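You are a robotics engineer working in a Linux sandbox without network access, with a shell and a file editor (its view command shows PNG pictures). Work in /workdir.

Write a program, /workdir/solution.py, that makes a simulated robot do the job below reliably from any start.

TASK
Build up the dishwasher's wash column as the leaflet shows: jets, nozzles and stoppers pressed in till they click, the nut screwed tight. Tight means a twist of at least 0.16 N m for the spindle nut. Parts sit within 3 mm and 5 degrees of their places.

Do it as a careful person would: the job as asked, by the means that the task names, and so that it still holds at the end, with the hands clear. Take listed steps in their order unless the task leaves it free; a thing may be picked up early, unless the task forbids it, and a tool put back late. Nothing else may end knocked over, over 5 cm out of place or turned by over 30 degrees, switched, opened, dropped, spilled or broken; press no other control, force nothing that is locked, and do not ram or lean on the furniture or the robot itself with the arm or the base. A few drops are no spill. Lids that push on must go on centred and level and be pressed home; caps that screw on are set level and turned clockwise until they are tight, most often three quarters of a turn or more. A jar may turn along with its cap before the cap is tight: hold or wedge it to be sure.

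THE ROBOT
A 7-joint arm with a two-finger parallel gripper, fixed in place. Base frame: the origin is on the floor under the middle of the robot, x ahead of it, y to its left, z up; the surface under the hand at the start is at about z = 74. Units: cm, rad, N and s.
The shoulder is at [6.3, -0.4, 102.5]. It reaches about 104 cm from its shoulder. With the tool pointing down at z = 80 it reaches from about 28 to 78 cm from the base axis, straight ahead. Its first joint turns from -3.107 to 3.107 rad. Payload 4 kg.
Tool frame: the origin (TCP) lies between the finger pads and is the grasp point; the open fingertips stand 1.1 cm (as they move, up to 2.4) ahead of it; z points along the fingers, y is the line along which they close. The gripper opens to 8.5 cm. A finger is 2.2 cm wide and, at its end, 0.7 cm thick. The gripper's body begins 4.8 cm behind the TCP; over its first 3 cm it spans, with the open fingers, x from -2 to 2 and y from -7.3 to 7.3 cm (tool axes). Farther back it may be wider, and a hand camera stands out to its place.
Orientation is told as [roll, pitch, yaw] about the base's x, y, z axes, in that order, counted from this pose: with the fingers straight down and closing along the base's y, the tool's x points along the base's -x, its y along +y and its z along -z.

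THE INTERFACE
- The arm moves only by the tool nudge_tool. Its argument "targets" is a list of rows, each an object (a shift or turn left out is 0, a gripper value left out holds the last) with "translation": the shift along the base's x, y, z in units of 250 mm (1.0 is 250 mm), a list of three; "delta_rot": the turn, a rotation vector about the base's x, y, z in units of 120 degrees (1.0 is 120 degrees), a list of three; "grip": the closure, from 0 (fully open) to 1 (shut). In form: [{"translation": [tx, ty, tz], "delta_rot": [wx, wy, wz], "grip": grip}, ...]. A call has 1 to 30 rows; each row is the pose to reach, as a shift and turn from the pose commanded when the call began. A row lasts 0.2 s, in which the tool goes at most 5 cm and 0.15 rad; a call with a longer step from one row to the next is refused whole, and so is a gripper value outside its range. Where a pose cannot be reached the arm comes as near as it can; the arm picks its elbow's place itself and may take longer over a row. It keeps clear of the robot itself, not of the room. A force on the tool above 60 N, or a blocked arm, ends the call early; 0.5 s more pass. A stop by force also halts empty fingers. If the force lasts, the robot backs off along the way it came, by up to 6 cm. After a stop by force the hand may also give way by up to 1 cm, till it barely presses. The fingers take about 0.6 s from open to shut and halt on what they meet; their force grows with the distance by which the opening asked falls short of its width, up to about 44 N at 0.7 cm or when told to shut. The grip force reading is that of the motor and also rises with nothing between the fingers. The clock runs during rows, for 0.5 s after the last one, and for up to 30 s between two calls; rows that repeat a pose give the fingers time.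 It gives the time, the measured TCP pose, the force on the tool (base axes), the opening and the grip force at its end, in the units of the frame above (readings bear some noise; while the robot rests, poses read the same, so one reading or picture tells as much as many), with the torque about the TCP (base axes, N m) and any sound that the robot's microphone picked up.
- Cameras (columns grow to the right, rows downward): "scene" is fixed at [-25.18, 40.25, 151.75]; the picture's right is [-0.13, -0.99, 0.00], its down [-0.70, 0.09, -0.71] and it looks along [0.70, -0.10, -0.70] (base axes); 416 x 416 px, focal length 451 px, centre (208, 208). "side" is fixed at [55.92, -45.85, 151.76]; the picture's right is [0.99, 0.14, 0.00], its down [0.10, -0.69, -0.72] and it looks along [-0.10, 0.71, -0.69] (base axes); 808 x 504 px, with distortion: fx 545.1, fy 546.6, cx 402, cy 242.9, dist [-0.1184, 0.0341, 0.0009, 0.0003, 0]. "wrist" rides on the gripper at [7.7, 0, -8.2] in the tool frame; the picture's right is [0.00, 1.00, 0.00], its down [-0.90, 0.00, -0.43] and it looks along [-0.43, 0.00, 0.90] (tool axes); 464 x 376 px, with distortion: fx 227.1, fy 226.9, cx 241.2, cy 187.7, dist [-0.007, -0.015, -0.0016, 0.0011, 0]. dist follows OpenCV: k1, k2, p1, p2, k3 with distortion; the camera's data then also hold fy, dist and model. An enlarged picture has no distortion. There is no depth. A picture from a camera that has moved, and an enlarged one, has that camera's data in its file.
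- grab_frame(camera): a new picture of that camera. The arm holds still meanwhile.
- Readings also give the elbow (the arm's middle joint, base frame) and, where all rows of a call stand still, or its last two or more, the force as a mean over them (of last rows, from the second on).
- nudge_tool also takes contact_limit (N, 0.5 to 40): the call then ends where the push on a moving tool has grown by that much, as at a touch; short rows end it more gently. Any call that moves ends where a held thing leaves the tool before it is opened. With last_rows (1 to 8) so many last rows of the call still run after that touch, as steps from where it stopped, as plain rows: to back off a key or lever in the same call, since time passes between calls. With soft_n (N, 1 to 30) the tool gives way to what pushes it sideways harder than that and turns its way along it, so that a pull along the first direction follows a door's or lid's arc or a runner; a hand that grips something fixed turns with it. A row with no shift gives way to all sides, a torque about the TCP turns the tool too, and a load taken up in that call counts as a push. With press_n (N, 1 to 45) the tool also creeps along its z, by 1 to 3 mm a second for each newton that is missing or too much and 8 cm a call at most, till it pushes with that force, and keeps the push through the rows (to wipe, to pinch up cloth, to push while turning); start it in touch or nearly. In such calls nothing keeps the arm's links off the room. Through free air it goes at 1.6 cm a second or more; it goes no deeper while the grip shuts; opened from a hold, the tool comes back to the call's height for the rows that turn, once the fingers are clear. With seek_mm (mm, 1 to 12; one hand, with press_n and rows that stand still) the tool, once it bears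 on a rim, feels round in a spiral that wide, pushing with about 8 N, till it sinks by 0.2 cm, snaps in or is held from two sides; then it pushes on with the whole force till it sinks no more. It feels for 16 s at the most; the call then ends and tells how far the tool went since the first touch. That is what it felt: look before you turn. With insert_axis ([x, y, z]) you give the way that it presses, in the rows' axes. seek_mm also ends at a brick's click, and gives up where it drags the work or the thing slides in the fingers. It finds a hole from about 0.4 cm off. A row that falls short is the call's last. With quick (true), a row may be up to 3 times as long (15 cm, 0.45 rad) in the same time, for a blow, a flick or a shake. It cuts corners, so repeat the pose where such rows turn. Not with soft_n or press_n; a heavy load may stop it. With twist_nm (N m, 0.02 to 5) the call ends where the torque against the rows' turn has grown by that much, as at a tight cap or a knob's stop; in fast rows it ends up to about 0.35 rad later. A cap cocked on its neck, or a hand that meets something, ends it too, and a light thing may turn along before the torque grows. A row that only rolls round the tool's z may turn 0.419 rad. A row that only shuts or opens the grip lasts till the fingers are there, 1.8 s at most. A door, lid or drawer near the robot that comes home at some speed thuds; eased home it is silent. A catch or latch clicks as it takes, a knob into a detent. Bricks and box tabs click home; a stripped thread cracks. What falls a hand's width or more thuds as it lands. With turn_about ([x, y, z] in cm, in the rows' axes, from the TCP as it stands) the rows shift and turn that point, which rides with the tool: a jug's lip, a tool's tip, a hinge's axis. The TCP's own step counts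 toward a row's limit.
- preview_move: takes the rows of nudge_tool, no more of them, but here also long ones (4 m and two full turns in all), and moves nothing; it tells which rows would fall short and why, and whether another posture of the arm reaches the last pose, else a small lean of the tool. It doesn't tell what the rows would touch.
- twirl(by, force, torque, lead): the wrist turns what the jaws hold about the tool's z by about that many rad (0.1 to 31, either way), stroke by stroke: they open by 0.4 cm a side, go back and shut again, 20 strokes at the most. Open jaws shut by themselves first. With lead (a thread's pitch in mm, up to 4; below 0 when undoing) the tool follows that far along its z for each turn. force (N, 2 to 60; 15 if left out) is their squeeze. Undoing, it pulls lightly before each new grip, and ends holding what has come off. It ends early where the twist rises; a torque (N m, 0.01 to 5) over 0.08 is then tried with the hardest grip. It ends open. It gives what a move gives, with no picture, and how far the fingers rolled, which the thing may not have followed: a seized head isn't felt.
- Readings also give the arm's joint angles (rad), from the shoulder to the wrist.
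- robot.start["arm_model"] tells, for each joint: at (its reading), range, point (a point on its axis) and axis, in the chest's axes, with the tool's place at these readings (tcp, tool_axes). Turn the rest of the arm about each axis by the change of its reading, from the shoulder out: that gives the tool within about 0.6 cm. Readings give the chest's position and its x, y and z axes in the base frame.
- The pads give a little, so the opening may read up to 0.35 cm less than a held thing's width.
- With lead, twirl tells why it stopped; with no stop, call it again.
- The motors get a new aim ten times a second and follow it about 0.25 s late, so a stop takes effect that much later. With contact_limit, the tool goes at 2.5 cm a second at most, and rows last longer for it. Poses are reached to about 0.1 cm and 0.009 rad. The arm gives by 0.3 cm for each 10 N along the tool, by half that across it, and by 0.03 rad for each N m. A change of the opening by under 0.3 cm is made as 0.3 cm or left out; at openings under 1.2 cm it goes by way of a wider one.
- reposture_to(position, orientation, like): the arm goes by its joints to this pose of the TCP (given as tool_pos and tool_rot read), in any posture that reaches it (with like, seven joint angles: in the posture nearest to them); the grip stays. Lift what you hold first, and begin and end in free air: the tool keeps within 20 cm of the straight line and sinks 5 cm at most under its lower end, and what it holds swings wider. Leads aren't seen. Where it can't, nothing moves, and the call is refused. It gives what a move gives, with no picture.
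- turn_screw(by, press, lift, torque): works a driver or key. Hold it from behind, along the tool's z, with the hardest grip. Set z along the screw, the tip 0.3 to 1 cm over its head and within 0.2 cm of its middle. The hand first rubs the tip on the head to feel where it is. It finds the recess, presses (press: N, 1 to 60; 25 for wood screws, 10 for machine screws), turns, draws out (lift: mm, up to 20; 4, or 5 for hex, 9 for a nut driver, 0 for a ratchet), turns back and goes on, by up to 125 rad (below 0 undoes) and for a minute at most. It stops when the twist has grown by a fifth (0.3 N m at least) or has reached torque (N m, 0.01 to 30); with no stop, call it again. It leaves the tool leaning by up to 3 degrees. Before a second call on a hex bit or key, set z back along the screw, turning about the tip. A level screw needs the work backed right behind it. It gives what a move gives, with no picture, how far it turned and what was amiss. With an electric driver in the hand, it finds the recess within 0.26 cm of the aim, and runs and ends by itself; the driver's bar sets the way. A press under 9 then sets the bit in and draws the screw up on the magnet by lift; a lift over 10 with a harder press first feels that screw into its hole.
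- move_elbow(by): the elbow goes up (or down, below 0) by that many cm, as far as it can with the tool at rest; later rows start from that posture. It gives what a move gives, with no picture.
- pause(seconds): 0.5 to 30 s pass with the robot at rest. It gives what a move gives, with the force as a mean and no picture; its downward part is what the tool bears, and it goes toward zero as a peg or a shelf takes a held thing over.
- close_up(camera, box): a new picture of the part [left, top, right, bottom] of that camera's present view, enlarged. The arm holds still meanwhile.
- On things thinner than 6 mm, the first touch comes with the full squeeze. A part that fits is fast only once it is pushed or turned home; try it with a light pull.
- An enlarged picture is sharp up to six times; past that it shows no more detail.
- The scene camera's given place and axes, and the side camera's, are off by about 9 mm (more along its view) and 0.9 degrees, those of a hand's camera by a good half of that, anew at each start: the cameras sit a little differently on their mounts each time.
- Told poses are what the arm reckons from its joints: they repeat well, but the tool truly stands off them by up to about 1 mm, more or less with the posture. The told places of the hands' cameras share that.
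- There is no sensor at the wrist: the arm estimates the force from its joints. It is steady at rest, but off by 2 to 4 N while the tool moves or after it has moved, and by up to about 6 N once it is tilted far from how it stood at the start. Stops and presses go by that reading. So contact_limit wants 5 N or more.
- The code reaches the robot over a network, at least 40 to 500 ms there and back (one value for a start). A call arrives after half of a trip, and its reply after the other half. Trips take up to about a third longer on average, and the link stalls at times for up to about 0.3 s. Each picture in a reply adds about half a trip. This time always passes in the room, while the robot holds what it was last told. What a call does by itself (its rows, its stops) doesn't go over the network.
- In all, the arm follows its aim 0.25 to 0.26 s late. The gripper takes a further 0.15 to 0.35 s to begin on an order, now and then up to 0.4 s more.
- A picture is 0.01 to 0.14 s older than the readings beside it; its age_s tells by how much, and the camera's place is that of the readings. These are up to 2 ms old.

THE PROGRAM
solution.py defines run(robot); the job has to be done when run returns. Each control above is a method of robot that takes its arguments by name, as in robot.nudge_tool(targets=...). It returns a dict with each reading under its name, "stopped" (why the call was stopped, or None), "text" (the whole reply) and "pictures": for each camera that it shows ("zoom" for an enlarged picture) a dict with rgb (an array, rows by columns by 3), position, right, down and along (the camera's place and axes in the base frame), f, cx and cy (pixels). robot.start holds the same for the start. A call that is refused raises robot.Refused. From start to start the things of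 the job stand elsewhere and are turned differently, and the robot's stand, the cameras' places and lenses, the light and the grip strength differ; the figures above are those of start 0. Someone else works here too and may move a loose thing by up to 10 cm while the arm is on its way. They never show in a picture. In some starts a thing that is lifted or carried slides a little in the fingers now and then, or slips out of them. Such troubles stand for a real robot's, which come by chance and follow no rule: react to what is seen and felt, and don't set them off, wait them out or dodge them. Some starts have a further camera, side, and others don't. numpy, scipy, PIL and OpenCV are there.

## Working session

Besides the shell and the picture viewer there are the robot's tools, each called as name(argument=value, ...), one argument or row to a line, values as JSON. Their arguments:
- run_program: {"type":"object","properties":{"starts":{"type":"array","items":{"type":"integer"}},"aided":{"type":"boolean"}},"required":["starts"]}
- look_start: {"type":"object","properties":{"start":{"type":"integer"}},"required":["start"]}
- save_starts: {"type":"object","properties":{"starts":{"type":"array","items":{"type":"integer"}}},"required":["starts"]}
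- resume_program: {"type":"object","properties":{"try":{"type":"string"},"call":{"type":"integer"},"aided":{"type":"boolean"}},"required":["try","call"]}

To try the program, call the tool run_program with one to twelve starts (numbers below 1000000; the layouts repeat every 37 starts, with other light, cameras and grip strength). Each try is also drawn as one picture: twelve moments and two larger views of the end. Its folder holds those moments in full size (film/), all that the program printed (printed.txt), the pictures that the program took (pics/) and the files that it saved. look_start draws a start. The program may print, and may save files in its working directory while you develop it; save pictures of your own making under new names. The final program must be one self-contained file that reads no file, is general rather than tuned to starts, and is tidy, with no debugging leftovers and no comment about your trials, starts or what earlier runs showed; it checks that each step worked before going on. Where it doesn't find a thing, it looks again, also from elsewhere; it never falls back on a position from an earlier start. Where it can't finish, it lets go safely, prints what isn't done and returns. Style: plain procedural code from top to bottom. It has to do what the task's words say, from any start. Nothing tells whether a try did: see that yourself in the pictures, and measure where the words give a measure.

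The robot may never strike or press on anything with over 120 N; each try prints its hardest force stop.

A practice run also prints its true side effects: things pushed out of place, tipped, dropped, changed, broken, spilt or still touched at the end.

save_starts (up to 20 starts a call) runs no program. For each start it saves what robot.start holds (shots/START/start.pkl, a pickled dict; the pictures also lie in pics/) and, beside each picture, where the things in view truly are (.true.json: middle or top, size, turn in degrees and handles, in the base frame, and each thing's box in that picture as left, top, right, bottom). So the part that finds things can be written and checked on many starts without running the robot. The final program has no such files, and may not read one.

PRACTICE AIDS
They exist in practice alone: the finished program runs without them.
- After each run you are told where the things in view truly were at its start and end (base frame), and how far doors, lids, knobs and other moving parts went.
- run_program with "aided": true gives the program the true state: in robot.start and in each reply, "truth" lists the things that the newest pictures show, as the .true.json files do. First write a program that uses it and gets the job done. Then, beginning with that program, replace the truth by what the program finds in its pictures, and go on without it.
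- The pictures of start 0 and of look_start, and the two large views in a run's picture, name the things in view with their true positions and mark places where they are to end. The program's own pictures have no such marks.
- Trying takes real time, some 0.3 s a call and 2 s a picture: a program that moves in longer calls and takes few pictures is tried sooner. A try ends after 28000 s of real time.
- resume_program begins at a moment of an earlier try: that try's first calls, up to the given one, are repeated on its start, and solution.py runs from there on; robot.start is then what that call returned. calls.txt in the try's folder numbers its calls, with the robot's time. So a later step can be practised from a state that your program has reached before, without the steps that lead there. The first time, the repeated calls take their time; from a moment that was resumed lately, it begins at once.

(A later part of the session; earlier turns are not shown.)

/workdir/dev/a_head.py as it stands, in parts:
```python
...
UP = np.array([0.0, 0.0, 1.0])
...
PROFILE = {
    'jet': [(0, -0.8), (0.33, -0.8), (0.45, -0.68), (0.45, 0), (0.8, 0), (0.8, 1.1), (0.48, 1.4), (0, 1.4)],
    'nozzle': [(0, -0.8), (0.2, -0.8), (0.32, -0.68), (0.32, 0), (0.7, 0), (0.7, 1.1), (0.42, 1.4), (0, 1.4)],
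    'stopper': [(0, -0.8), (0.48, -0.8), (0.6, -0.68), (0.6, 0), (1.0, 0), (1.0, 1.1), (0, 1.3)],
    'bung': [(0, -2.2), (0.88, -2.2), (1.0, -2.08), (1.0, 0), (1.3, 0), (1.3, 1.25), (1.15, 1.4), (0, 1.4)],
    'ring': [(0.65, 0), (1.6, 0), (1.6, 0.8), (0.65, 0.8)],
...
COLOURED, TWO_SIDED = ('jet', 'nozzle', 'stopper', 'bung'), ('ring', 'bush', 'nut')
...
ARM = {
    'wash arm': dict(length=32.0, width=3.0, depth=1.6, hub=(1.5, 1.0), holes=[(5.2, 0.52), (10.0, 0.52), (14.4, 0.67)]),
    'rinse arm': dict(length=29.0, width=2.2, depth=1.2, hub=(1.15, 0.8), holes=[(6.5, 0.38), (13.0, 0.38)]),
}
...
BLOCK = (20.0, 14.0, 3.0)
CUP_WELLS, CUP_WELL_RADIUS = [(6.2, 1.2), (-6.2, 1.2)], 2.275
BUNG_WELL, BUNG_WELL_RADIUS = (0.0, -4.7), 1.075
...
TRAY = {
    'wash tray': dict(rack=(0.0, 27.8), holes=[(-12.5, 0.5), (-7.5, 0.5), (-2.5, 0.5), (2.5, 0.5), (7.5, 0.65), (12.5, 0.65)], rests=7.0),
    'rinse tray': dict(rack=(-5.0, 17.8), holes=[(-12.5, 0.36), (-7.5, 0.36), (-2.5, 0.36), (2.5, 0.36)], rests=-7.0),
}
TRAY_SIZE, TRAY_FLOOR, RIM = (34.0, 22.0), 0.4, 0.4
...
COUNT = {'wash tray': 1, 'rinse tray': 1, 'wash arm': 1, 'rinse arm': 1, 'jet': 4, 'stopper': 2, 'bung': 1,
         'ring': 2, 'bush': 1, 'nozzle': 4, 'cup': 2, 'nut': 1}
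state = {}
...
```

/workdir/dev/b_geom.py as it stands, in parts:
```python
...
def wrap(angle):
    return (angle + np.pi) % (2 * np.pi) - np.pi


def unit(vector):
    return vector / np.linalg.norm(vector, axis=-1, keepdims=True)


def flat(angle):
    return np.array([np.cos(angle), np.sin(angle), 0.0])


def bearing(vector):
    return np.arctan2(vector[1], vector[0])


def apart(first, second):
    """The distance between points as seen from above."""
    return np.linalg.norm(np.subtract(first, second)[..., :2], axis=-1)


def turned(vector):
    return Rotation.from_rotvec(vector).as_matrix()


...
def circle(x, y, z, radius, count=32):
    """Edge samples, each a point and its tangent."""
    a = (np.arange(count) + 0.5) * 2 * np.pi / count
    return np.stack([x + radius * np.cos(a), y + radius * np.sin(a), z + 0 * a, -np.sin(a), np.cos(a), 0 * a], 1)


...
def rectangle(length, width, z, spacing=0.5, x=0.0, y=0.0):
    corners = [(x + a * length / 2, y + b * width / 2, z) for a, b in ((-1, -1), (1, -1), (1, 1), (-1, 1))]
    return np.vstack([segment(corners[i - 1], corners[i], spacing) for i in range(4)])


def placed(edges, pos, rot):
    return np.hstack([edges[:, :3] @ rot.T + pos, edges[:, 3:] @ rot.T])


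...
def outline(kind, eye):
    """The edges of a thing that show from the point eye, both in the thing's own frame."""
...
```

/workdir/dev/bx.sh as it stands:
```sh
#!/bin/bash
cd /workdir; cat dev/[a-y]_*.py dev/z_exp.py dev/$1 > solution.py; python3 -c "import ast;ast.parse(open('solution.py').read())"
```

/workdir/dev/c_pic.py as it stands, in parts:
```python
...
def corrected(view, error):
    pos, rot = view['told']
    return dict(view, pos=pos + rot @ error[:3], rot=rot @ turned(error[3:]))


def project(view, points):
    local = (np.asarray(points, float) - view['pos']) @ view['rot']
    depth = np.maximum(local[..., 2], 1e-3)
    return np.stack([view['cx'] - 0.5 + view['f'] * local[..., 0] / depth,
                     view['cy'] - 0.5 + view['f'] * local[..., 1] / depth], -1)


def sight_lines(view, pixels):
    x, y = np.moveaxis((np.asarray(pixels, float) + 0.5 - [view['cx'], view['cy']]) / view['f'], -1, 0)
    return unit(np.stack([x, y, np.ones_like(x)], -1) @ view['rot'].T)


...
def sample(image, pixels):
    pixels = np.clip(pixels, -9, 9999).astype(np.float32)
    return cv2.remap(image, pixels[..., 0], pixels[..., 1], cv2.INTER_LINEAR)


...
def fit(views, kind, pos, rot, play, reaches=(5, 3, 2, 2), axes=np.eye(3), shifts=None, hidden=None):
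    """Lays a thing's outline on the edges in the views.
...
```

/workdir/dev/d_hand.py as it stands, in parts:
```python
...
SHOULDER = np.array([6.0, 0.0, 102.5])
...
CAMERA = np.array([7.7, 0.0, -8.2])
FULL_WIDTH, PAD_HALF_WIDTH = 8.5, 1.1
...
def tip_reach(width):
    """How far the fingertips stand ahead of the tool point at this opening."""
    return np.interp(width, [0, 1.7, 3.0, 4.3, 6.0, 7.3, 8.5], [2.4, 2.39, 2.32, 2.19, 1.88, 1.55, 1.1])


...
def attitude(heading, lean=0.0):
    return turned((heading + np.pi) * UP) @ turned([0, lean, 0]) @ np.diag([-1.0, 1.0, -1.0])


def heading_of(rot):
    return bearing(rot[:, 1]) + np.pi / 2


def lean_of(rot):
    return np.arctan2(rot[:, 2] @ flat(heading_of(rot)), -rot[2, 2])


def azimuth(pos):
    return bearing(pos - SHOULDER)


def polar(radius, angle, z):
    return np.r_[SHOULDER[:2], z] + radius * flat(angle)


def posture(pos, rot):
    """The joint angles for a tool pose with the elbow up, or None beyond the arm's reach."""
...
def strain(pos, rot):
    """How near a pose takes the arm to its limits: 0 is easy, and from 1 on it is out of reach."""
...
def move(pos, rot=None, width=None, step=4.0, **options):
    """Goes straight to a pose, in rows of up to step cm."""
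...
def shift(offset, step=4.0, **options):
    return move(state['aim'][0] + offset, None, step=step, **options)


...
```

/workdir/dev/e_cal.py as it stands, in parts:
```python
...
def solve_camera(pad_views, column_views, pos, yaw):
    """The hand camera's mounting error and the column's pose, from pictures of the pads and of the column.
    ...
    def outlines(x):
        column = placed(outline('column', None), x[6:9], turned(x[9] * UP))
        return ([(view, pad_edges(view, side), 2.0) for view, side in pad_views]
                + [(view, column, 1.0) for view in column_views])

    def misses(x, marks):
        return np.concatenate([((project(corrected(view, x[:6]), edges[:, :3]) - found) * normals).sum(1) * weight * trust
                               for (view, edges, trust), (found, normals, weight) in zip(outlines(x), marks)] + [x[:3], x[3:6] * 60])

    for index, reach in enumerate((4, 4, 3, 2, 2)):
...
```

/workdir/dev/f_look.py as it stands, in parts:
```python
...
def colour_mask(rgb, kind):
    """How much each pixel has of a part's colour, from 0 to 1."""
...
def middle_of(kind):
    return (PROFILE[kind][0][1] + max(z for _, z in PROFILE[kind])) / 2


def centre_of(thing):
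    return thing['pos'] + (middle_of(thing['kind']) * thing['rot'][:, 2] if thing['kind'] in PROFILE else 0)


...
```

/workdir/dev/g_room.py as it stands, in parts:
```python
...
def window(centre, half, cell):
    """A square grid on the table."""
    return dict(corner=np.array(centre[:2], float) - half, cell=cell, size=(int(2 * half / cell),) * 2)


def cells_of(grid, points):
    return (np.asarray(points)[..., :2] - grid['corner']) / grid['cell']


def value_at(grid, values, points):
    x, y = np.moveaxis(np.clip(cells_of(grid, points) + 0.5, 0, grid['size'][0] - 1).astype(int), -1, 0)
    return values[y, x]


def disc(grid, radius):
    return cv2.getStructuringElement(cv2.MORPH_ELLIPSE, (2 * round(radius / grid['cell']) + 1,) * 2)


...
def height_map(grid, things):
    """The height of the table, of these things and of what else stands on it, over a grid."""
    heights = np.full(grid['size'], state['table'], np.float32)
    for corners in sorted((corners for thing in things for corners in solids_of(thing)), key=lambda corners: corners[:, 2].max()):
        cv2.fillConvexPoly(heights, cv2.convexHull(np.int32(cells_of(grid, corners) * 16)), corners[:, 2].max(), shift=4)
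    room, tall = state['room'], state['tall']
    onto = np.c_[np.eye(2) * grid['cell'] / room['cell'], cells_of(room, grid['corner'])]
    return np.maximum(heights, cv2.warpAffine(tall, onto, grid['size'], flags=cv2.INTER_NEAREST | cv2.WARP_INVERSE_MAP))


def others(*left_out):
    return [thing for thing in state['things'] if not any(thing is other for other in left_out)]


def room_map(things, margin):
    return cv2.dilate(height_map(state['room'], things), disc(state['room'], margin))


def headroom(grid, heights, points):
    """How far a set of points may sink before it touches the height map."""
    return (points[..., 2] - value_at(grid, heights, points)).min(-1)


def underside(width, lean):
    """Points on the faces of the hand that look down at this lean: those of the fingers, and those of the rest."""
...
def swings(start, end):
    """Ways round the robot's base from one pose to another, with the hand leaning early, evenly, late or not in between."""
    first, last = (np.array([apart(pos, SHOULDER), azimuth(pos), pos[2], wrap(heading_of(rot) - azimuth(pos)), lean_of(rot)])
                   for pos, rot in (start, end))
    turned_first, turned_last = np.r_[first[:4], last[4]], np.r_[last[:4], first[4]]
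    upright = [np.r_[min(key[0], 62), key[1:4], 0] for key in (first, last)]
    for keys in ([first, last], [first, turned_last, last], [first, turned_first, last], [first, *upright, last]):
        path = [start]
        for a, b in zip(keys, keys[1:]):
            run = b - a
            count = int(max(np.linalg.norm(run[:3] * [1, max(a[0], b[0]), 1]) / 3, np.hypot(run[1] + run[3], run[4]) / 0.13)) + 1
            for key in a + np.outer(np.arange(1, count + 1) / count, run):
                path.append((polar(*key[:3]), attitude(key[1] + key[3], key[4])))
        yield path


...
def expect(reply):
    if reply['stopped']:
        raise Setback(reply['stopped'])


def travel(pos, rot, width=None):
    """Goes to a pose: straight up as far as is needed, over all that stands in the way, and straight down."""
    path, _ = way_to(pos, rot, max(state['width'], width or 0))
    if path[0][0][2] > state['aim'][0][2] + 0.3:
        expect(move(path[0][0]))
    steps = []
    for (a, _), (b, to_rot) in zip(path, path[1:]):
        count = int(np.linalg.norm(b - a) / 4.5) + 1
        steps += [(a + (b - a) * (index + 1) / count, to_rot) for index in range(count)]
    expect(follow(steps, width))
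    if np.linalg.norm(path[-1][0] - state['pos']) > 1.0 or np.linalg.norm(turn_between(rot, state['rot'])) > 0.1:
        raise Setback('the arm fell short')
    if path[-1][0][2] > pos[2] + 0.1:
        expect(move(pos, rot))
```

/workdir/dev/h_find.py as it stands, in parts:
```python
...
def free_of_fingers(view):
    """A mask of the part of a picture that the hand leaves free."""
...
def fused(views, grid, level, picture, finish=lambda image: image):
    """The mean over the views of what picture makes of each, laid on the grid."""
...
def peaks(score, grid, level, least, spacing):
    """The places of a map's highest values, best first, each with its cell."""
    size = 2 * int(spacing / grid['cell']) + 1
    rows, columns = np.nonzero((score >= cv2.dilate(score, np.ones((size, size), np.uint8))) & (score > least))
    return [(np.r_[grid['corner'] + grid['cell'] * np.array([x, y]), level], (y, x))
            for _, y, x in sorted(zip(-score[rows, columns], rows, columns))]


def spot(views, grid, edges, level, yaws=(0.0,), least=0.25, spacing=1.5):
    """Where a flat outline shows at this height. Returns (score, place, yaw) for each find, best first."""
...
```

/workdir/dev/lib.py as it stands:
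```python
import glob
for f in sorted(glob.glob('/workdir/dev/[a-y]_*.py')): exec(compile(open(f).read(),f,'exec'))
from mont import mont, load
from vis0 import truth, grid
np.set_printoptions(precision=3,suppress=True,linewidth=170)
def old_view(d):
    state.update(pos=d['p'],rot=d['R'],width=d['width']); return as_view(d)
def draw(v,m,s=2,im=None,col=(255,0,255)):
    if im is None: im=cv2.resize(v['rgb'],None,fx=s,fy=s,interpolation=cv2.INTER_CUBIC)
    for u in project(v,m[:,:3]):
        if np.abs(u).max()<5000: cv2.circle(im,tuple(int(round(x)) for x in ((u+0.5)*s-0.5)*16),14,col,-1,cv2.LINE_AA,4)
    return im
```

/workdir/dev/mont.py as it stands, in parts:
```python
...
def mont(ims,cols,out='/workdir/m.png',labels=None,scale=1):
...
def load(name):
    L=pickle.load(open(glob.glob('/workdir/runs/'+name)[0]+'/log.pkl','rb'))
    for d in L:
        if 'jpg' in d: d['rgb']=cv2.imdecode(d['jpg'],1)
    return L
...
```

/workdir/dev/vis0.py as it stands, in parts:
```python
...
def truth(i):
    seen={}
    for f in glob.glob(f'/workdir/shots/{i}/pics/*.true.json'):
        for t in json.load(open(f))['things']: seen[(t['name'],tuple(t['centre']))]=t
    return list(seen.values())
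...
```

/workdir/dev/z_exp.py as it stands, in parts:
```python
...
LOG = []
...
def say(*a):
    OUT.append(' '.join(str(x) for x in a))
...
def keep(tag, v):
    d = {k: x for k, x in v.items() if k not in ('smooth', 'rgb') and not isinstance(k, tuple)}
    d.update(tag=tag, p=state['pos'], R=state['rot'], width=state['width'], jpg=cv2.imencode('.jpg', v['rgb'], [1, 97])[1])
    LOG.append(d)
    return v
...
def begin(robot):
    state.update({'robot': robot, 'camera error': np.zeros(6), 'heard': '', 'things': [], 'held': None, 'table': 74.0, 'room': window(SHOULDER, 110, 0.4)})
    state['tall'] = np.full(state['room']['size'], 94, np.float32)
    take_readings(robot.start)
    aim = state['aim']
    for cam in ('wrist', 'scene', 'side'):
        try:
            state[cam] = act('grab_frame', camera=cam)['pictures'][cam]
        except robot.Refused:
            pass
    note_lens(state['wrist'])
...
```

```bash
cd /workdir/dev; cat ../runs/010_start0/out.txt | cut -c1-900; cat ../runs/010_start9/calls.txt | cut -c1-300; for s in 1 2 5 7 13 17; do grep -A1 -E "^(column|True|False)" ../runs/010_start$s/out.txt | grep -E "^(column|True|False)" | cut -c1-150; done; python3 mont.py 010_start5 "[18,21,24,27,28,29,30,31,34]" 3 0.8
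```

```text
survey t 29.4 p [60.17, -21.48, 109.15] rot [0.002, 0.248, 1.101] F [0.4, -0.5, 0.3] T [0.05, -0.08, -0.08] w 8.5 0.1 stop  
[-0.086, 0.764, 0.539, 0.649, -0.119, 1.798, -1.576]
column 0.6884154 [47.68 28.14 77.  ] 3.7000980142279785
stereo t 38.2 p [65.33, -0.44, 108.85] rot [-0.003, 0.752, 3.131] F [1.4, 0.3, 0.3] T [-0.04, 0.11, -0.2] w 8.5 0.0 stop  
[-0.082, 0.223, -0.086, 1.744, 0.045, 0.424, -0.037]
stereo t 45.1 p [55.25, 33.2, 108.82] rot [-0.002, 0.754, -2.553] F [0.5, 0.6, 0.7] T [-0.02, -0.01, -0.13] w 8.5 0.0 stop  
[0.375, 0.234, -0.267, 1.738, 0.18, 0.428, -0.155]
stereo t 52.3 p [27.86, 55.16, 108.79] rot [0.001, 0.749, -1.948] F [-0.4, 0.5, -0.7] T [-0.13, -0.18, -0.06] w 8.5 0.0 stop  
[0.84, 0.253, -0.442, 1.731, 0.311, 0.445, -0.264]
True [-0.08  0.1  -0.88  0.01  0.   -0.01] {'kind': 'column', 'pos': array([47.81, 27.57, 76.9 ]), 'rot': array([[-0.85,  0.52,  0.  ],
       [-0.52, -0.85,  0.  ],
       [ 0.  ,  0.  ,  1.  ]])}
cal t 70.0 p [50.48, 27.17, 98.78] rot [-0.004, 0.0, -0.347] F [0.3, -0.5, 0.7] T [0.08, -0.1, -0.05] w 8.5 0.1 stop  
[0.171, 0.648, -0.698, 1.283, 0.41, 1.356, 1.939]
{'stopped': None, 'text': 'would fall short: row 3 (row 3: joint 6, 7 at its end (1 is at the shoulder); short by 0.4 cm and 0.419 rad; another posture of the arm reaches the last pose)', 'would fall short': 'row 3 (row 3: joint 6, 7 at its end (1 is at the shoulder); short by 0.4 cm and 0.419 rad; another posture of the arm reaches the last pose)', 'pictures': {}}
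{'stopped': None, 'text': 'would fall short: row 2, 3 (row 2: joint 4 at its end (1 is at the shoulder); short by 44.1 cm and 0.0 rad; another posture of the arm reaches the last pose)', 'would fall short': 'row 2, 3 (row 2: joint 4 at its end (1 is at the shoulder); short by 44.1 cm and 0.0 rad; another posture of the arm reaches the last pose)', 'pictures': {}}
1 0.1 s grab_frame
2 0.2 s grab_frame
3 0.4 s grab_frame
4 1.8 s nudge_tool
5 3.5 s nudge_tool
column 0.64544314 [46.73 19.38 77.  ] 4.118977034706618
True [-0.51 -0.17 -1.17  0.    0.01  0.  ] {'kind': 'column', 'pos': array([47.25, 18.92, 77.  ]), 'rot': array([[-0.59,  0.81,  0.  ],
column 0.7527025 [50.5  38.62 77.  ] 0.9773843811168246
True [-0.4   0.61 -0.11  0.   -0.    0.01] {'kind': 'column', 'pos': array([50.73, 39.34, 77.08]), 'rot': array([[ 0.54, -0.84,  0.  ],
column 0.8333629 [53.56 29.37 77.  ] 5.515240436302081
True [-0.17  0.16 -0.45 -0.   -0.    0.01] {'kind': 'column', 'pos': array([53.74, 29.47, 77.22]), 'rot': array([[ 0.71,  0.7 ,  0.  ],
column 0.69289327 [51.31 30.29 77.  ] 5.585053606381854
True [ 0.14  0.19  1.59 -0.    0.01 -0.  ] {'kind': 'column', 'pos': array([51.01, 30.41, 76.97]), 'rot': array([[ 0.78,  0.62,  0.  ],
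column 0.7093593 [50.44 25.75 77.  ] 5.515240436302081
True [-0.34 -0.41  1.02  0.   -0.    0.  ] {'kind': 'column', 'pos': array([51.19, 25.85, 76.91]), 'rot': array([[ 0.72,  0.7 ,  0.  ],
column 0.7521081 [38.74 33.66 77.  ] 0.2792526803190927
True [-0.3   0.04 -0.32  0.01  0.    0.  ] {'kind': 'column', 'pos': array([39.11, 33.56, 76.93]), 'rot': array([[ 0.97, -0.25,  0.  ],
```

View /workdir/m.png

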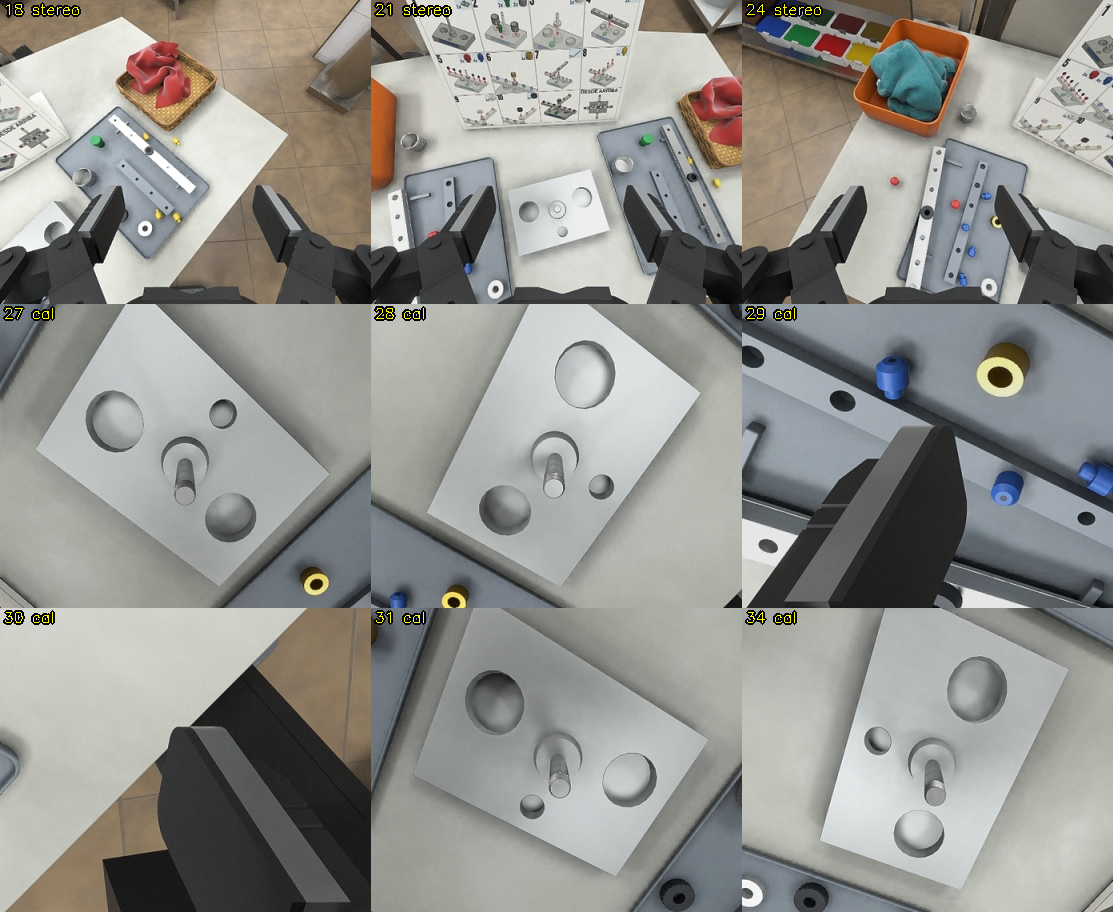

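```bash
cd /workdir/dev; tail -n 16 ../runs/004_start3/printed.txt | cut -c1-200; python3 -c "
import pickle
for s in (9,16,3): print(pickle.load(open(f'/workdir/shots/{s}/start.pkl','rb'))['joint angles'])"
cat >> h_find.py <<'EOF'


def stereo_points(views):
    """The points in space on which the first view agrees with the others."""
    def local_mean(image):
        return cv2.blur(image, (7, 7))

    first, greys = views[0], [cv2.GaussianBlur(view['rgb'].astype(np.float32).mean(-1), (0, 0), 0.8) for view in views]
    lenses = [np.array([[view['f'], 0, view['cx'] - 0.5], [0, view['f'], view['cy'] - 0.5], [0, 0, 1]]) for view in views]
    mean = local_mean(greys[0])
    spread = local_mean(greys[0] ** 2) - mean ** 2
    nearness = np.linspace(1 / 110, 1 / 14, 80)
    likeness = np.zeros((len(nearness), *mean.shape), np.float32)
    for layer, near in zip(likeness, nearness):
        for view, grey, lens in zip(views[1:], greys[1:], lenses[1:]):
            plane = view['rot'].T @ (first['rot'] + near * np.outer(first['pos'] - view['pos'], UP))
            other = cv2.warpPerspective(grey, lens @ plane @ np.linalg.inv(lenses[0]), mean.shape[::-1], flags=cv2.INTER_LINEAR | cv2.WARP_INVERSE_MAP)
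            other_mean = local_mean(other)
            layer += (local_mean(other * greys[0]) - mean * other_mean) / np.sqrt((spread + 1) * (local_mean(other ** 2) - other_mean ** 2 + 1)) / 2
    best = likeness.argmax(0)
    rows, columns = np.nonzero((likeness.max(0) > 0.85) & (best > 0) & (best < len(nearness) - 1) & (free_of_fingers(first) > 0))
    curves, best = likeness[:, rows, columns], best[rows, columns]
    before, peak, after = (curves[best + k, np.arange(len(best))] for k in (-1, 0, 1))
    sure = peak - np.where(np.abs(np.arange(len(nearness))[:, None] - best) > 3, curves, -1).max(0) > 0.12
    depth = 1 / np.interp(best + 0.5 * (before - after) / (before - 2 * peak + after - 1e-6), np.arange(len(nearness)), nearness)
    rays = sight_lines(first, np.stack([columns, rows], 1))
    return (first['pos'] + rays * (depth / (rays @ first['rot'][:, 2]))[:, None])[sure]
EOF
cat > t12.py <<'EOF'
from lib import *
import time
ims=[]
for s in (0,2,5,7):
    L=load(f'010_start{s}'); st=L[-1]; state['camera error']=st['error']
    V=[old_view(d) for d in L if d['tag']=='stereo']
    t=time.time(); P=np.vstack([stereo_points(V[i:i+3]) for i in (0,3,6)]); print(len(P),time.time()-t)
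    g=window(st['column']['pos'],75,0.25); H=np.zeros(g['size'],np.float32)
    P=P[(P[:,2]>72)]; c=np.clip(cells_of(g,P),0,599).astype(int); np.maximum.at(H,(c[:,1],c[:,0]),P[:,2]-70)
    im=cv2.applyColorMap(np.uint8(np.clip(H*8,0,255)),cv2.COLORMAP_TURBO)[::-1,:,::-1].copy(); im[H[::-1]==0]=0; ims.append(im)
    np.save(f'/tmp/P{s}.npy',P)
mont(ims,2)
EOF
python3 t12.py
```

```text
dz [ 0.16  0.02 -1.23]
dz [ 0.15 -0.02 -1.51]
dz [ 0.13 -0.01 -1.84]
[0.763, 0.562, 0.293, 1.717, -0.19, 0.894, -1.396] [22.69, 15.2, 137.98]
t: 115.4
tool_pos: [45.11, 24.8, 87.22]
tool_rot: [0.002, 0.007, 2.14]
force: [1.1, 0.9, 0.4]
ft_torque: [0.09, 0.19, -0.12]
width: 1.64
grip_force: 0.0
joint angles: [0.763, 0.562, 0.293, 1.717, -0.19, 0.894, -1.396]
elbow: [22.69, 15.2, 137.98]
out of reach, approached as far as the arm can: row 1
chest position: [-0.0, -0.01, 102.48]
chest axes: [[1.0, 0.0, 0.0], [0.0, 1.0, 0.0], [0.0, 0.0, 1.0]]
[-0.531, 0.611, -0.925, 1.389, 0.487, 1.379, 2.745]
[0.524, 0.813, 1.398, 1.408, -0.796, 1.56, -2.33]
[-0.016, 0.22, 0.419, 1.477, -0.091, 1.466, -2.705]
109411 1.4442448616027832
97574 1.5234675407409668
102017 1.3799312114715576
113508 1.2346785068511963
```

View /workdir/m.png

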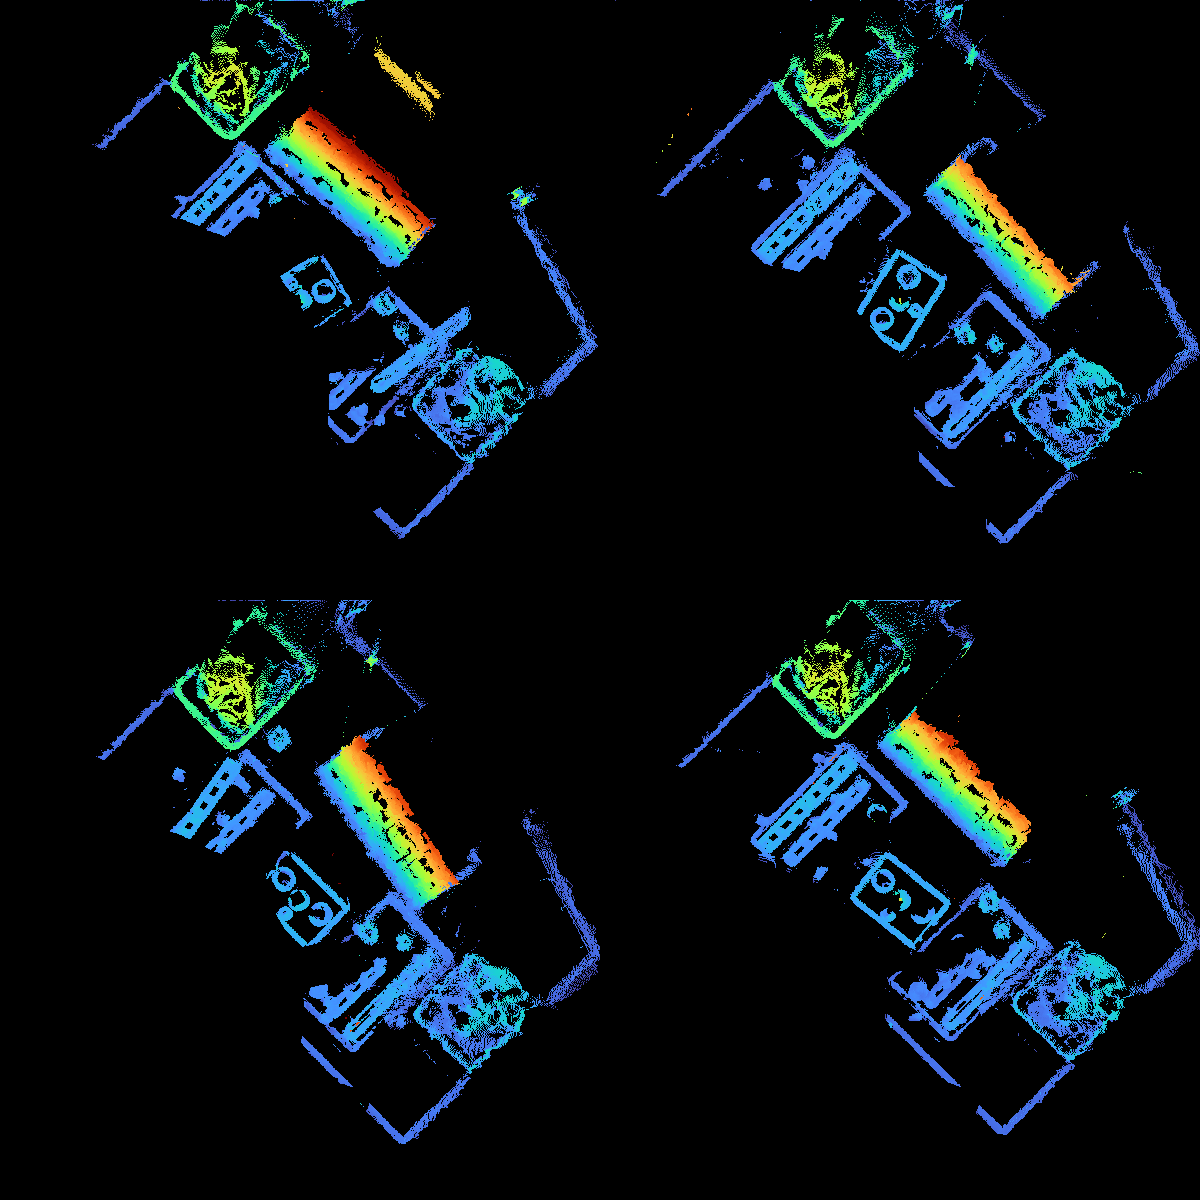

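```bash
cd /workdir/dev; python3 - <<'EOF'
s=open('g_room.py').read()
s=s.replace("""                   for pos, rot in (start, end))
""","""                   for pos, rot in (start, end))
    roll = state['reply']['joint angles'][6]
    first[3] = roll + wrap(first[3] - roll)
""")
s=s.replace("room, tall = state['room'], state['tall']","room = state['room']").replace("cv2.warpAffine(tall,","cv2.warpAffine(state['clutter'],")
s=s.replace("""    if path[-1][0][2] > pos[2] + 0.1:
        expect(move(pos, rot))
""","""    if abs(state['reply']['joint angles'][2]) > 0.45:
        act('move_elbow', by=10)
    if np.linalg.norm(pos - state['pos']) > 0.2:
        expect(move(pos, rot))
""")
open('g_room.py','w').write(s)
s=open('z_exp.py').read()
s=s.replace("state['tall']","state['clutter']")
open('z_exp.py','w').write(s)
s=open('e_cal.py').read()
s=s.replace("in zip(outlines(x), marks)] + [x[:3], x[3:6] * 60])","in zip(outlines(x), marks)]\n                              + [x[:3], x[3:6] * 60] + [[(x[8] - pos[2]) * 10]] * 100)")
open('e_cal.py','w').write(s)
EOF
cat > i_survey.py <<'EOF'


# ---------------------------------------------------------------- surveying the table

def put_camera(eye, heading, lean):
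    rot = attitude(heading, lean)
    travel(eye - rot @ CAMERA, rot, FULL_WIDTH)


def straighten_arm(angle):
    """Takes the arm high over the table, into the posture with the elbow up."""
    move(np.r_[state['pos'][:2], max(state['pos'][2], state['table'] + 36)])
    pos, rot = polar(52, angle, state['table'] + 38), attitude(angle - np.pi / 2)
    act('reposture_to', position=pos.tolist(), orientation=[0.0, 0.0, float(wrap(angle + np.pi / 2))], like=posture(pos, rot).tolist())


def survey(middle, spread, radius=58.0, side=1):
    """Pictures of the table from an arc high over it."""
    angles = middle + np.linspace(spread, -spread, round(spread / 0.13) + 1)
    views = []
    for angle in angles if azimuth(state['pos']) > middle else angles[::-1]:
        put_camera(polar(radius, angle, state['table'] + 45), angle - side * np.pi / 2, 0.25)
        views += [picture_of(polar(reach, angle - side * 3.3 / reach, state['table']), 44) for reach in (42, 78)]
    return views


def stereo_views(angle):
    """Three pictures of the far side of the table, taken a little apart."""
    put_camera(polar(56, angle, state['table'] + 45), angle, 0.75)
    pos, rot = state['aim']
    views = []
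    for offset in ([0, 0, 0], [0, 3.5, 0], [3.2, 0, 1.5]):
        expect(move(pos + rot @ offset))
        views.append(picture_of(state['pos'] + state['rot'] @ [-10, 0, 30], np.inf))
    return views


def feel_block(column):
    """The height of the column's block, felt with the fingertips beside the spindle. The hand starts over the spindle."""
    high, rot = state['aim']
    spot_on_block = column['pos'] + column['rot'] @ [0, 4.9, 0]
    across = bearing(column['rot'][:, 1]) + (np.pi if column['rot'][:, 1] @ flat(azimuth(high)) < 0 else 0)
    travel(np.r_[spot_on_block[:2], high[2]], attitude(across), 0)
    shift((spot_on_block[2] + tip_reach(0) + 3 - high[2]) * UP)
    touched = shift(-6 * UP, step=0.15, contact_limit=5)['stopped']
    height = state['pos'][2] - tip_reach(0)
    shift((high[2] - state['pos'][2]) * UP)
    return height if touched else column['pos'][2]


def calibrate(column):
    """Finds the error of the hand camera's mount and the column's exact pose. Returns whether that worked."""
    pad_views, column_views = [], []
    for turn in (-2.2, -0.75, 0.75, 2.2):
        put_camera(column['pos'] + 30 * UP + 4.7 * flat(azimuth(column['pos']) + turn), azimuth(column['pos']) + turn, 0.0)
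        column_views.append(picture_of(column['pos'], 30))
        if abs(turn) > 1:
            pad_views += [(picture_of(state['pos'] + state['rot'] @ [0.5, side * 4.55, 1.0], 6), side) for side in (-1, 1)]
    found, share = solve_camera(pad_views, column_views, np.r_[column['pos'][:2], feel_block(column)], bearing(column['rot'][:, 0]))
    if share > 0.5:
        state['camera error'], state['table'] = found[:6], found[8] - BLOCK[2]
        column.update(pos=found[6:9], rot=turned(found[9] * UP))
    return share > 0.5


def map_clutter(points):
    """Notes the height of the large things on the table that are no part of the job."""
    room, table = state['room'], state['table']
    state['clutter'] = np.full(room['size'], table, np.float32)
    points = points[(points[:, 2] > table + 1.8) & (value_at(room, room_map(state['things'], 1.2), points) < np.maximum(points[:, 2] - 5, table + 0.1))]
    x, y = np.clip(cells_of(room, points) + 0.5, 0, room['size'][0] - 1).astype(int).T
    heights = state['clutter'].copy()
    np.maximum.at(heights, (y, x), points[:, 2])
    _, labels, sizes, _ = cv2.connectedComponentsWithStats(cv2.dilate(np.uint8(heights > table), disc(room, 0.4)))
    heights[sizes[labels, cv2.CC_STAT_AREA] * room['cell'] ** 2 < 45] = table
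    heights[heights > table + 22] = table + 34
    heights = cv2.morphologyEx(heights, cv2.MORPH_CLOSE, disc(room, 5))
    state['clutter'] = np.where(heights > table, heights + 0.5, heights)


def candidates(views, kind, fallen=False):
    """Places and yaws at which the survey's pictures may show a thing of this kind, best first."""
    table, centre = state['table'], state['column']['pos']
    if kind in TRAY:
        finds = spot(views, window(centre, 64, 0.4), np.vstack([outline(kind, None), rectangle(*TRAY_SIZE, 0)]), table + 1.2, np.radians(np.arange(0, 360, 2)), 0.3, 8)
        return [(np.r_[place[:2], table + TRAY_FLOOR], yaw) for _, place, yaw in finds]
    if kind in ARM:
        edges = outline(kind, None)
        finds = spot(views, window(centre, 64, 0.3), edges[edges[:, 2] == 0], table + 1.0 + ARM[kind]['depth'], np.radians(np.arange(0, 180, 2)), 0.3, 3)
        return [(place, yaw) for _, place, yaw in finds]
    grid, radius, top = window(centre, 64, 0.2), max(r for r, _ in PROFILE[kind]), max(z for _, z in PROFILE[kind])
    if kind in COLOURED:
        level = table + (3.0 if kind == 'bung' and not fallen else 1.1)
        colour = fused(views, grid, level, lambda view: colour_mask(view['smooth'], kind))[..., 0]
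        score = cv2.GaussianBlur(colour, (0, 0), 2) - 1.5 * cv2.blur(colour, (41, 41))
        return [(place, 0.0) for place, _ in peaks(score, grid, level, 0.12, 0.8)]
    if fallen:
        finds = spot(views, grid, rectangle(top, 2 * radius, 0, 0.1), table + 0.3 + radius, np.radians(np.arange(0, 180, 10)))
        return [(place, yaw) for _, place, yaw in finds]
    finds = spot(views, grid, np.vstack([circle(0, 0, 0, r, int(40 * r)) for r, z in PROFILE[kind] if z == top]), table + 0.3 + top)
    return [(place - top / 2 * UP, 0.0) for _, place, _ in finds]


def explained(kind, place):
    """Whether a known thing stands at the place and could have been taken for one of this kind."""
    if value_at(state['room'], state['clutter'], place) > state['table'] + 5:
        return True
    for thing in state['things']:
        local = (place - thing['pos']) @ thing['rot']
        if thing['kind'] in TRAY:
            alike = kind in TRAY and apart(local, 0) < 15
        elif thing['kind'] in ARM:
            alike = kind not in TRAY and kind not in COLOURED and abs(local[0]) < 16 and abs(local[1]) < 1.3 and (kind not in ARM or not thing.get('mounted'))
        elif thing['kind'] == 'column':
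            alike = kind not in COLOURED and min(apart(local, well) for well in [(0, 0, 0), (*BUNG_WELL, 0), *[(*xy, 0) for xy in CUP_WELLS]]) < 1.5
        else:
            alike = (kind not in TRAY and kind not in ARM and apart(place, centre_of(thing)) < 0.4 + max(r for r, _ in PROFILE[thing['kind']])
                     and (kind not in COLOURED or kind == thing['kind'] or (kind, thing['kind']) == ('nozzle', 'bush')))
        if alike:
            return True
    return False


def look_at(point, span, across=None):
    """A close picture of a point, as nearly from above as the arm and the room allow, or well across the view given."""
    heights, sights = room_map(state['things'], 2.0), room_map(state['things'], 0.0)
    now, now_rot = state['aim']
    options = []
    for distance in (max(21, 1.5 * span), max(29, 1.5 * span + 8)):
        for heading in azimuth(point) + np.arange(-6, 7) * 0.4:
            for lean, slant in ((0, 0), (0, -0.55), (0.3, 0), (0.55, 0.05), (0.55, 0.55), (0.85, 0.35), (0.85, 0.85)):
                rot, sight = attitude(heading, lean), attitude(heading, slant)[:, 2]
                pos = point - distance * sight - rot @ CAMERA
                if strain(pos, rot) > 0.8 or headroom(state['room'], heights, np.vstack(underside(FULL_WIDTH, lean)) @ rot.T + pos) < 2:
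                    continue
                angle = slant if across is None else np.arccos(np.clip(sight @ unit(point - across['pos']), -1, 1)) - 0.6
                hidden = headroom(state['room'], sights, point - np.outer(np.arange(4, distance, 0.4), sight)) < 0
                turn = abs(wrap(heading - azimuth(pos)) - wrap(heading_of(now_rot) - azimuth(now))) + abs(lean - lean_of(now_rot))
                options.append((4 * abs(angle) + abs(slant) + 2 * hidden + strain(pos, rot) + 0.2 * turn + 0.05 * distance, pos, rot))
    if not options:
        return None
    travel(*min(options, key=lambda option: option[0])[1:], FULL_WIDTH)
    return picture_of(point, span)


def rested(part):
    """The part, set down on what lies under it. Pictures tell its height less well than that does."""
    grid = window(part['pos'], 4, 0.05)
    under = cv2.erode(height_map(grid, [thing for thing in state['things'] if thing['kind'] not in PROFILE]), disc(grid, 0.2))
    gaps = [headroom(grid, under, placed(circle(0, 0, z, r), part['pos'], part['rot'])[:, :3]) for r, z in PROFILE[part['kind']] if r > 0]
    gap = min([gap for gap in gaps if gap > -0.35], default=9)
    return dict(part, pos=part['pos'] - (gap if gap < 0.4 else 0) * UP)


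def right_shade(part, view):
    """Whether a part's faces are as light or dark as they should be; that tells the rings, the bush and the nut apart."""
    if part['kind'] not in TWO_SIDED or part['rot'][2, 2] < 0.7:
        return True
    (inner, _), (outer, _), (_, top), _ = PROFILE[part['kind']]
    face = placed(circle(0, 0, top, (inner + outer) / 2), part['pos'], part['rot'])[:, :3]
    light = np.median(sample(view['smooth'], project(view, face)[None])[0, :, 0]) / np.percentile(view['smooth'][..., 0], 60)
    return light < 1.05 if part['kind'] == 'nut' else light > 0.95


def examine(kind, place, yaw, views):
    """The thing of this kind at the place, seen closely, or None if there is none."""
    pos, rot = place, turned(yaw * UP)
    if kind in TRAY:
        pos, rot, share = fit(views, kind, pos, rot, [0.5, 0.5, 0.01, 1e-4, 1e-4, 0.03], (7, 5, 3, 2))
        return dict(kind=kind, pos=pos, rot=rot) if share > 0.3 else None
    close = [look_at(place, 20 if kind in ARM else 9)]
    close += [look_at(place, 20 if kind in ARM else 9, close[0])] if close[0] else []
    close = [view for view in close if view]
    if not close:
        return None
    if kind in ARM:
        trials = [fit(close + views, kind, pos, rot @ turned([0, pitch, 0]), [0.5, 0.5, 0.5, 0.02, 0.05, 0.05], (9, 7, 5, 3, 2)) for pitch in (-0.08, 0, 0.08)]
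        pos, rot, share = max(trials, key=lambda trial: trial[2])
        return dict(kind=kind, pos=pos, rot=rot) if share > 0.3 else None
    part, share = identify(close, kind, place, 1.8)
    if part and kind in TWO_SIDED and part['rot'][2, 2] < 0:
        part.update(pos=part['pos'] + 2 * middle_of(kind) * part['rot'][:, 2], rot=part['rot'] * [1, -1, -1])
    if share < 0.3 or explained(kind, centre_of(part)) or not right_shade(part, close[0]):
        return None
    return rested(part)


def missing(kind):
    return COUNT[kind] - sum(thing['kind'] == kind for thing in state['things'])


def find_in(views, kind, fallen=False, tries=3):
    """Adds what is missing of a kind to the known things, as far as the survey's pictures lead to it."""
    for place, yaw in candidates(views, kind, fallen) if missing(kind) else []:
        if missing(kind) and tries and not explained(kind, place):
            thing = examine(kind, place, yaw, views)
            state['things'] += [thing] if thing else []
            tries -= not thing
EOF
cat > p7.py <<'EOF'
_pic = picture_of
def picture_of(point, span):
    return keep(state.get('tag', ''), _pic(point, span))
_ident = identify
def identify(views, kind, centre, reach):
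    t = _ident(views, kind, centre, reach)
    say('  identify', kind, centre, len(views), len(LOG), 'share %.2f' % t[1], t[0] and (centre_of(t[0]), t[0]['rot'][:, 2]), 't', state['reply']['t'], state['reply']['joint angles'])
    LOG[-1]['ask'] = (kind, centre)
    return t
_act = act
def act(name, **k):
    q = state['reply']['joint angles']; p = state['pos']
    r = _act(name, **k)
    if name == 'move_elbow': say('elbow', q, r['joint angles'], state['pos'] - p, r['t'])
    return r
def experiment(robot):
    sc = state['scene']; aim = sc['position'] + sc['along'] * (74 - sc['position'][2]) / sc['along'][2]
    straighten_arm(azimuth(aim) + 1.04)
    state['tag'] = 'survey'; views = survey(azimuth(aim), 1.04)
    col = outline('column', None)
    sc, p, y = spot(views, window(aim, 40, 0.4), col[col[:, 2] == 0], 77, np.radians(np.arange(0, 360, 4)), 0.15, 5)[0]
    say('column', sc, p, y); column = state['column'] = dict(kind='column', pos=p, rot=turned(y * UP))
    state['tag'] = 'stereo'
    trios = [stereo_views(azimuth(p) + a) for a in (-0.6, 0, 0.6)]
    state['tag'] = 'cal'; say(calibrate(column), state['camera error'], column['pos'])
    state['things'] = [column]
    views = [corrected(v, state['camera error']) for v in views]
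    points = np.vstack([stereo_points([corrected(v, state['camera error']) for v in trio]) for trio in trios])
    for kind in COUNT:
        state['tag'] = kind
        if kind in ('wash arm', 'jet'): map_clutter(points)
        find_in(views, kind)
        say(kind, 'missing', missing(kind))
    map_clutter(points)
    LOG.append(dict(tag='state', error=state['camera error'], column=column, things=state['things'], clutter=state['clutter'], table=state['table']))
    say('t', state['reply']['t'])
EOF
cat > t13.py <<'EOF'
from lib import *
import time
ims=[]
for s in (0,1,2,5,7,13,17):
    L=load(f'010_start{s}'); st=L[-1]; state.update({'camera error':st['error'],'column':st['column'],'things':[st['column']],'table':74.,'room':window(SHOULDER,110,0.4)})
    state['clutter']=np.full(state['room']['size'],74,np.float32)
    V=[old_view(d) for d in L if d['tag']=='survey']; S=[old_view(d) for d in L if d['tag']=='stereo']
    P=np.vstack([stereo_points(S[i:i+3]) for i in (0,3,6)])
    T=truth(s)
    def name(p):
        x=min(T,key=lambda x:np.linalg.norm((p-x['centre'])[:2])); d=np.linalg.norm((p-x['centre'])[:2]); return x['name'].split()[-1] if d<1 else '?'
    for k in TRAY:
        t=time.time(); find_in(V,k); x=state['things'][-1]; print(s,k,x['pos'],np.degrees(bearing(x['rot'][:,0])),round(time.time()-t,1))
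    for k in ARM:
        c=candidates(V,k); c=[x for x in c if not explained(k,x[0])]; p,y=c[0]
        tr=[fit(V,k,p,turned(y*UP)@turned([0,a,0]),[0.5,0.5,0.5,0.02,0.05,0.05],(9,7,5,3,2)) for a in (-.08,0,.08)]; p,r,sh=max(tr,key=lambda a:a[2])
        print('  ',k,name(p),p,r[2,:2],sh); state['things'].append(dict(kind=k,pos=p,rot=r))
    map_clutter(P)
    for k in list(COUNT)[4:]:
        c=[x for x in candidates(V,k) if not explained(k,x[0])]
        print('  ',k,[name(x[0]) for x in c[:7]])
        for p,y in c[:COUNT[k]]: state['things'].append(dict(kind=k,pos=p-middle_of(k)*UP,rot=np.eye(3)))
    map_clutter(P)
    H=height_map(window(st['column']['pos'],60,0.25),state['things'])-72
    ims.append(cv2.applyColorMap(np.uint8(np.clip(np.sqrt(H)*45,0,255)),cv2.COLORMAP_TURBO)[::-1,:,::-1].copy())
mont(ims,4)
EOF
python3 t13.py
```

```text
0 wash tray [29.42  46.492 74.396] -134.97436650698316 1.7
0 rinse tray [64.768 11.051 74.4  ] 45.09168679454046 1.6
   wash arm arm [24.452 51.441 76.695] [0.004 0.016] 0.95745105
   rinse arm arm [78.103 14.803 76.414] [-0.031  0.036] 0.94595003
   jet ['jet', 'jet', 'jet', 'jet', '?', '?', '?']
   stopper ['stopper', 'stopper', '?', '?', '?', '?', '?']
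   bung ['bung', '?', '?']
   ring ['ring', 'ring', 'bush', '?', '?', 'cup', 'nozzle']
   bush ['bush', '?', '?', '?', 'nozzle', '?', '?']
   nozzle ['?', 'nozzle', '?', '?', '?', '?', '?']
   cup ['cup', 'cup', '?', '?', '?', '?', '?']
   nut ['?', '?', '?', '?', '?', '?', '?']
1 wash tray [32.779 42.901 74.403] -135.06684701080206 1.6
1 rinse tray [68.253  7.594 74.401] 44.93587841342338 1.6
   wash arm arm [27.828 47.863 76.871] [0.002 0.008] 0.94629914
   rinse arm arm [78.185  2.885 76.276] [0.002 0.07 ] 0.96468854
   jet ['jet', 'jet', 'jet', 'jet', '?']
   stopper ['stopper', 'stopper', '?', '?', '?', '?', '?']
   bung ['bung']
   ring ['ring', 'ring', 'bush', '?', '?', '?', 'nozzle']
   bush ['bush', '?', '?', '?', 'nozzle', '?', '?']
   nozzle ['?', 'nozzle', '?', '?', '?', '?', '?']
   cup ['cup', 'cup', '?', '?', '?', '?', '?']
   nut ['?', '?', '?', '?', '?', '?', '?']
2 wash tray [32.958 56.863 74.401] -134.9212959288181 1.6
2 rinse tray [68.301 21.451 74.403] 44.825767160199476 1.6
   wash arm arm [27.988 61.806 76.918] [-0.007  0.04 ] 0.95016426
   rinse arm arm [73.21  16.539 76.573] [-0.005 -0.003] 0.9280657
   jet ['jet', 'jet', 'jet', 'jet']
   stopper ['stopper', 'stopper', '?', '?', '?', '?', '?']
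   bung ['bung', '?']
   ring ['ring', '?', 'bush', 'ring', '?', 'cup', '?']
   bush ['bush', '?', 'ring', '?', 'nozzle', '?', '?']
   nozzle ['nozzle', '?', '?', '?', '?', '?', '?']
   cup ['cup', 'cup', '?', '?', '?', '?', '?']
   nut ['ring', '?', '?', '?', '?', '?', '?']
5 wash tray [36.283 46.163 74.402] 44.679009216795805 1.5
5 rinse tray [71.767 10.908 74.4  ] 44.556646164114625 1.5
   wash arm arm [27.978 50.87  77.143] [-0.008 -0.027] 0.8487229
   rinse arm arm [76.733  5.895 76.294] [ 0.013 -0.022] 0.84294873
   jet ['jet', 'jet', 'jet', 'jet', '?']
   stopper ['stopper', 'stopper', '?', '?', '?', '?', '?']
   bung ['bung']
   ring ['ring', 'ring', 'bush', '?', 'cup', '?', '?']
   bush ['bush', '?', '?', '?', '?', '?', '?']
   nozzle ['?', '?', 'nozzle', '?', '?', '?', '?']
   cup ['cup', '?', 'cup', '?', '?', '?', '?']
   nut ['?', '?', '?', '?', '?', '?', '?']
7 wash tray [32.839 49.84  74.401] -134.90963811102446 1.5
7 rinse tray [68.253 14.51  74.403] 45.00565148568454 1.5
   wash arm arm [27.89  54.788 76.851] [0.001 0.   ] 0.95101416
   rinse arm arm [73.188  9.567 76.492] [ 0.004 -0.009] 0.9363138
   jet ['jet', 'jet', 'jet', 'jet']
   stopper ['stopper', 'stopper', '?', '?', '?', '?', '?']
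   bung ['bung']
   ring ['ring', 'ring', '?', 'bush', 'cup', 'nozzle', '?']
   bush ['bush', 'nozzle', '?', '?', '?', '?', 'cup']
   nozzle ['nozzle', '?', '?', '?', '?', '?', '?']
   cup ['cup', 'cup', '?', '?', '?', '?', '?']
   nut ['?', '?', '?', '?', '?', '?', '?']
13 wash tray [32.951 42.785 74.398] -134.4091775824575 1.7
13 rinse tray [68.158  7.484 74.401] 45.282494766344485 1.6
   wash arm arm [27.954 47.708 76.671] [0.002 0.   ] 0.815862
   rinse arm arm [73.052  2.647 76.759] [-0.013 -0.035] 0.8266836
   jet ['jet', 'jet', 'jet', 'jet', '?']
   stopper ['stopper', 'stopper', '?', '?', '?', '?', '?']
   bung ['bung']
   ring ['ring', 'ring', 'bush', '?', 'cup', '?', '?']
   bush ['bush', '?', 'nozzle', '?', '?', '?', '?']
   nozzle ['?', 'nozzle', '?', '?', '?', '?', '?']
   cup ['cup', 'cup', '?', '?', '?', '?', '?']
   nut ['?', '?', '?', '?', '?', '?', '?']
17 wash tray [22.27  53.343 74.4  ] -134.98955838260818 1.6
17 rinse tray [57.6   17.921 74.401] 44.97256419501037 1.5
   wash arm arm [17.31  58.305 76.837] [0.003 0.011] 0.9632179
   rinse arm arm [62.546 12.979 76.476] [0.004 0.031] 0.9612693
   jet ['jet', 'jet', 'jet', 'jet', '?']
   stopper ['stopper', 'stopper', '?', '?', '?', '?', '?']
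   bung ['bung', '?']
   ring ['ring', 'ring', 'bush', 'cup', '?', 'cup', '?']
   bush ['bush', '?', '?', '?', '?', '?', 'nozzle']
   nozzle ['?', 'nozzle', '?', '?', '?', '?', '?']
   cup ['cup', 'cup', '?', '?', '?', '?', '?']
   nut ['?', '?', '?', '?', '?', '?', '?']
```

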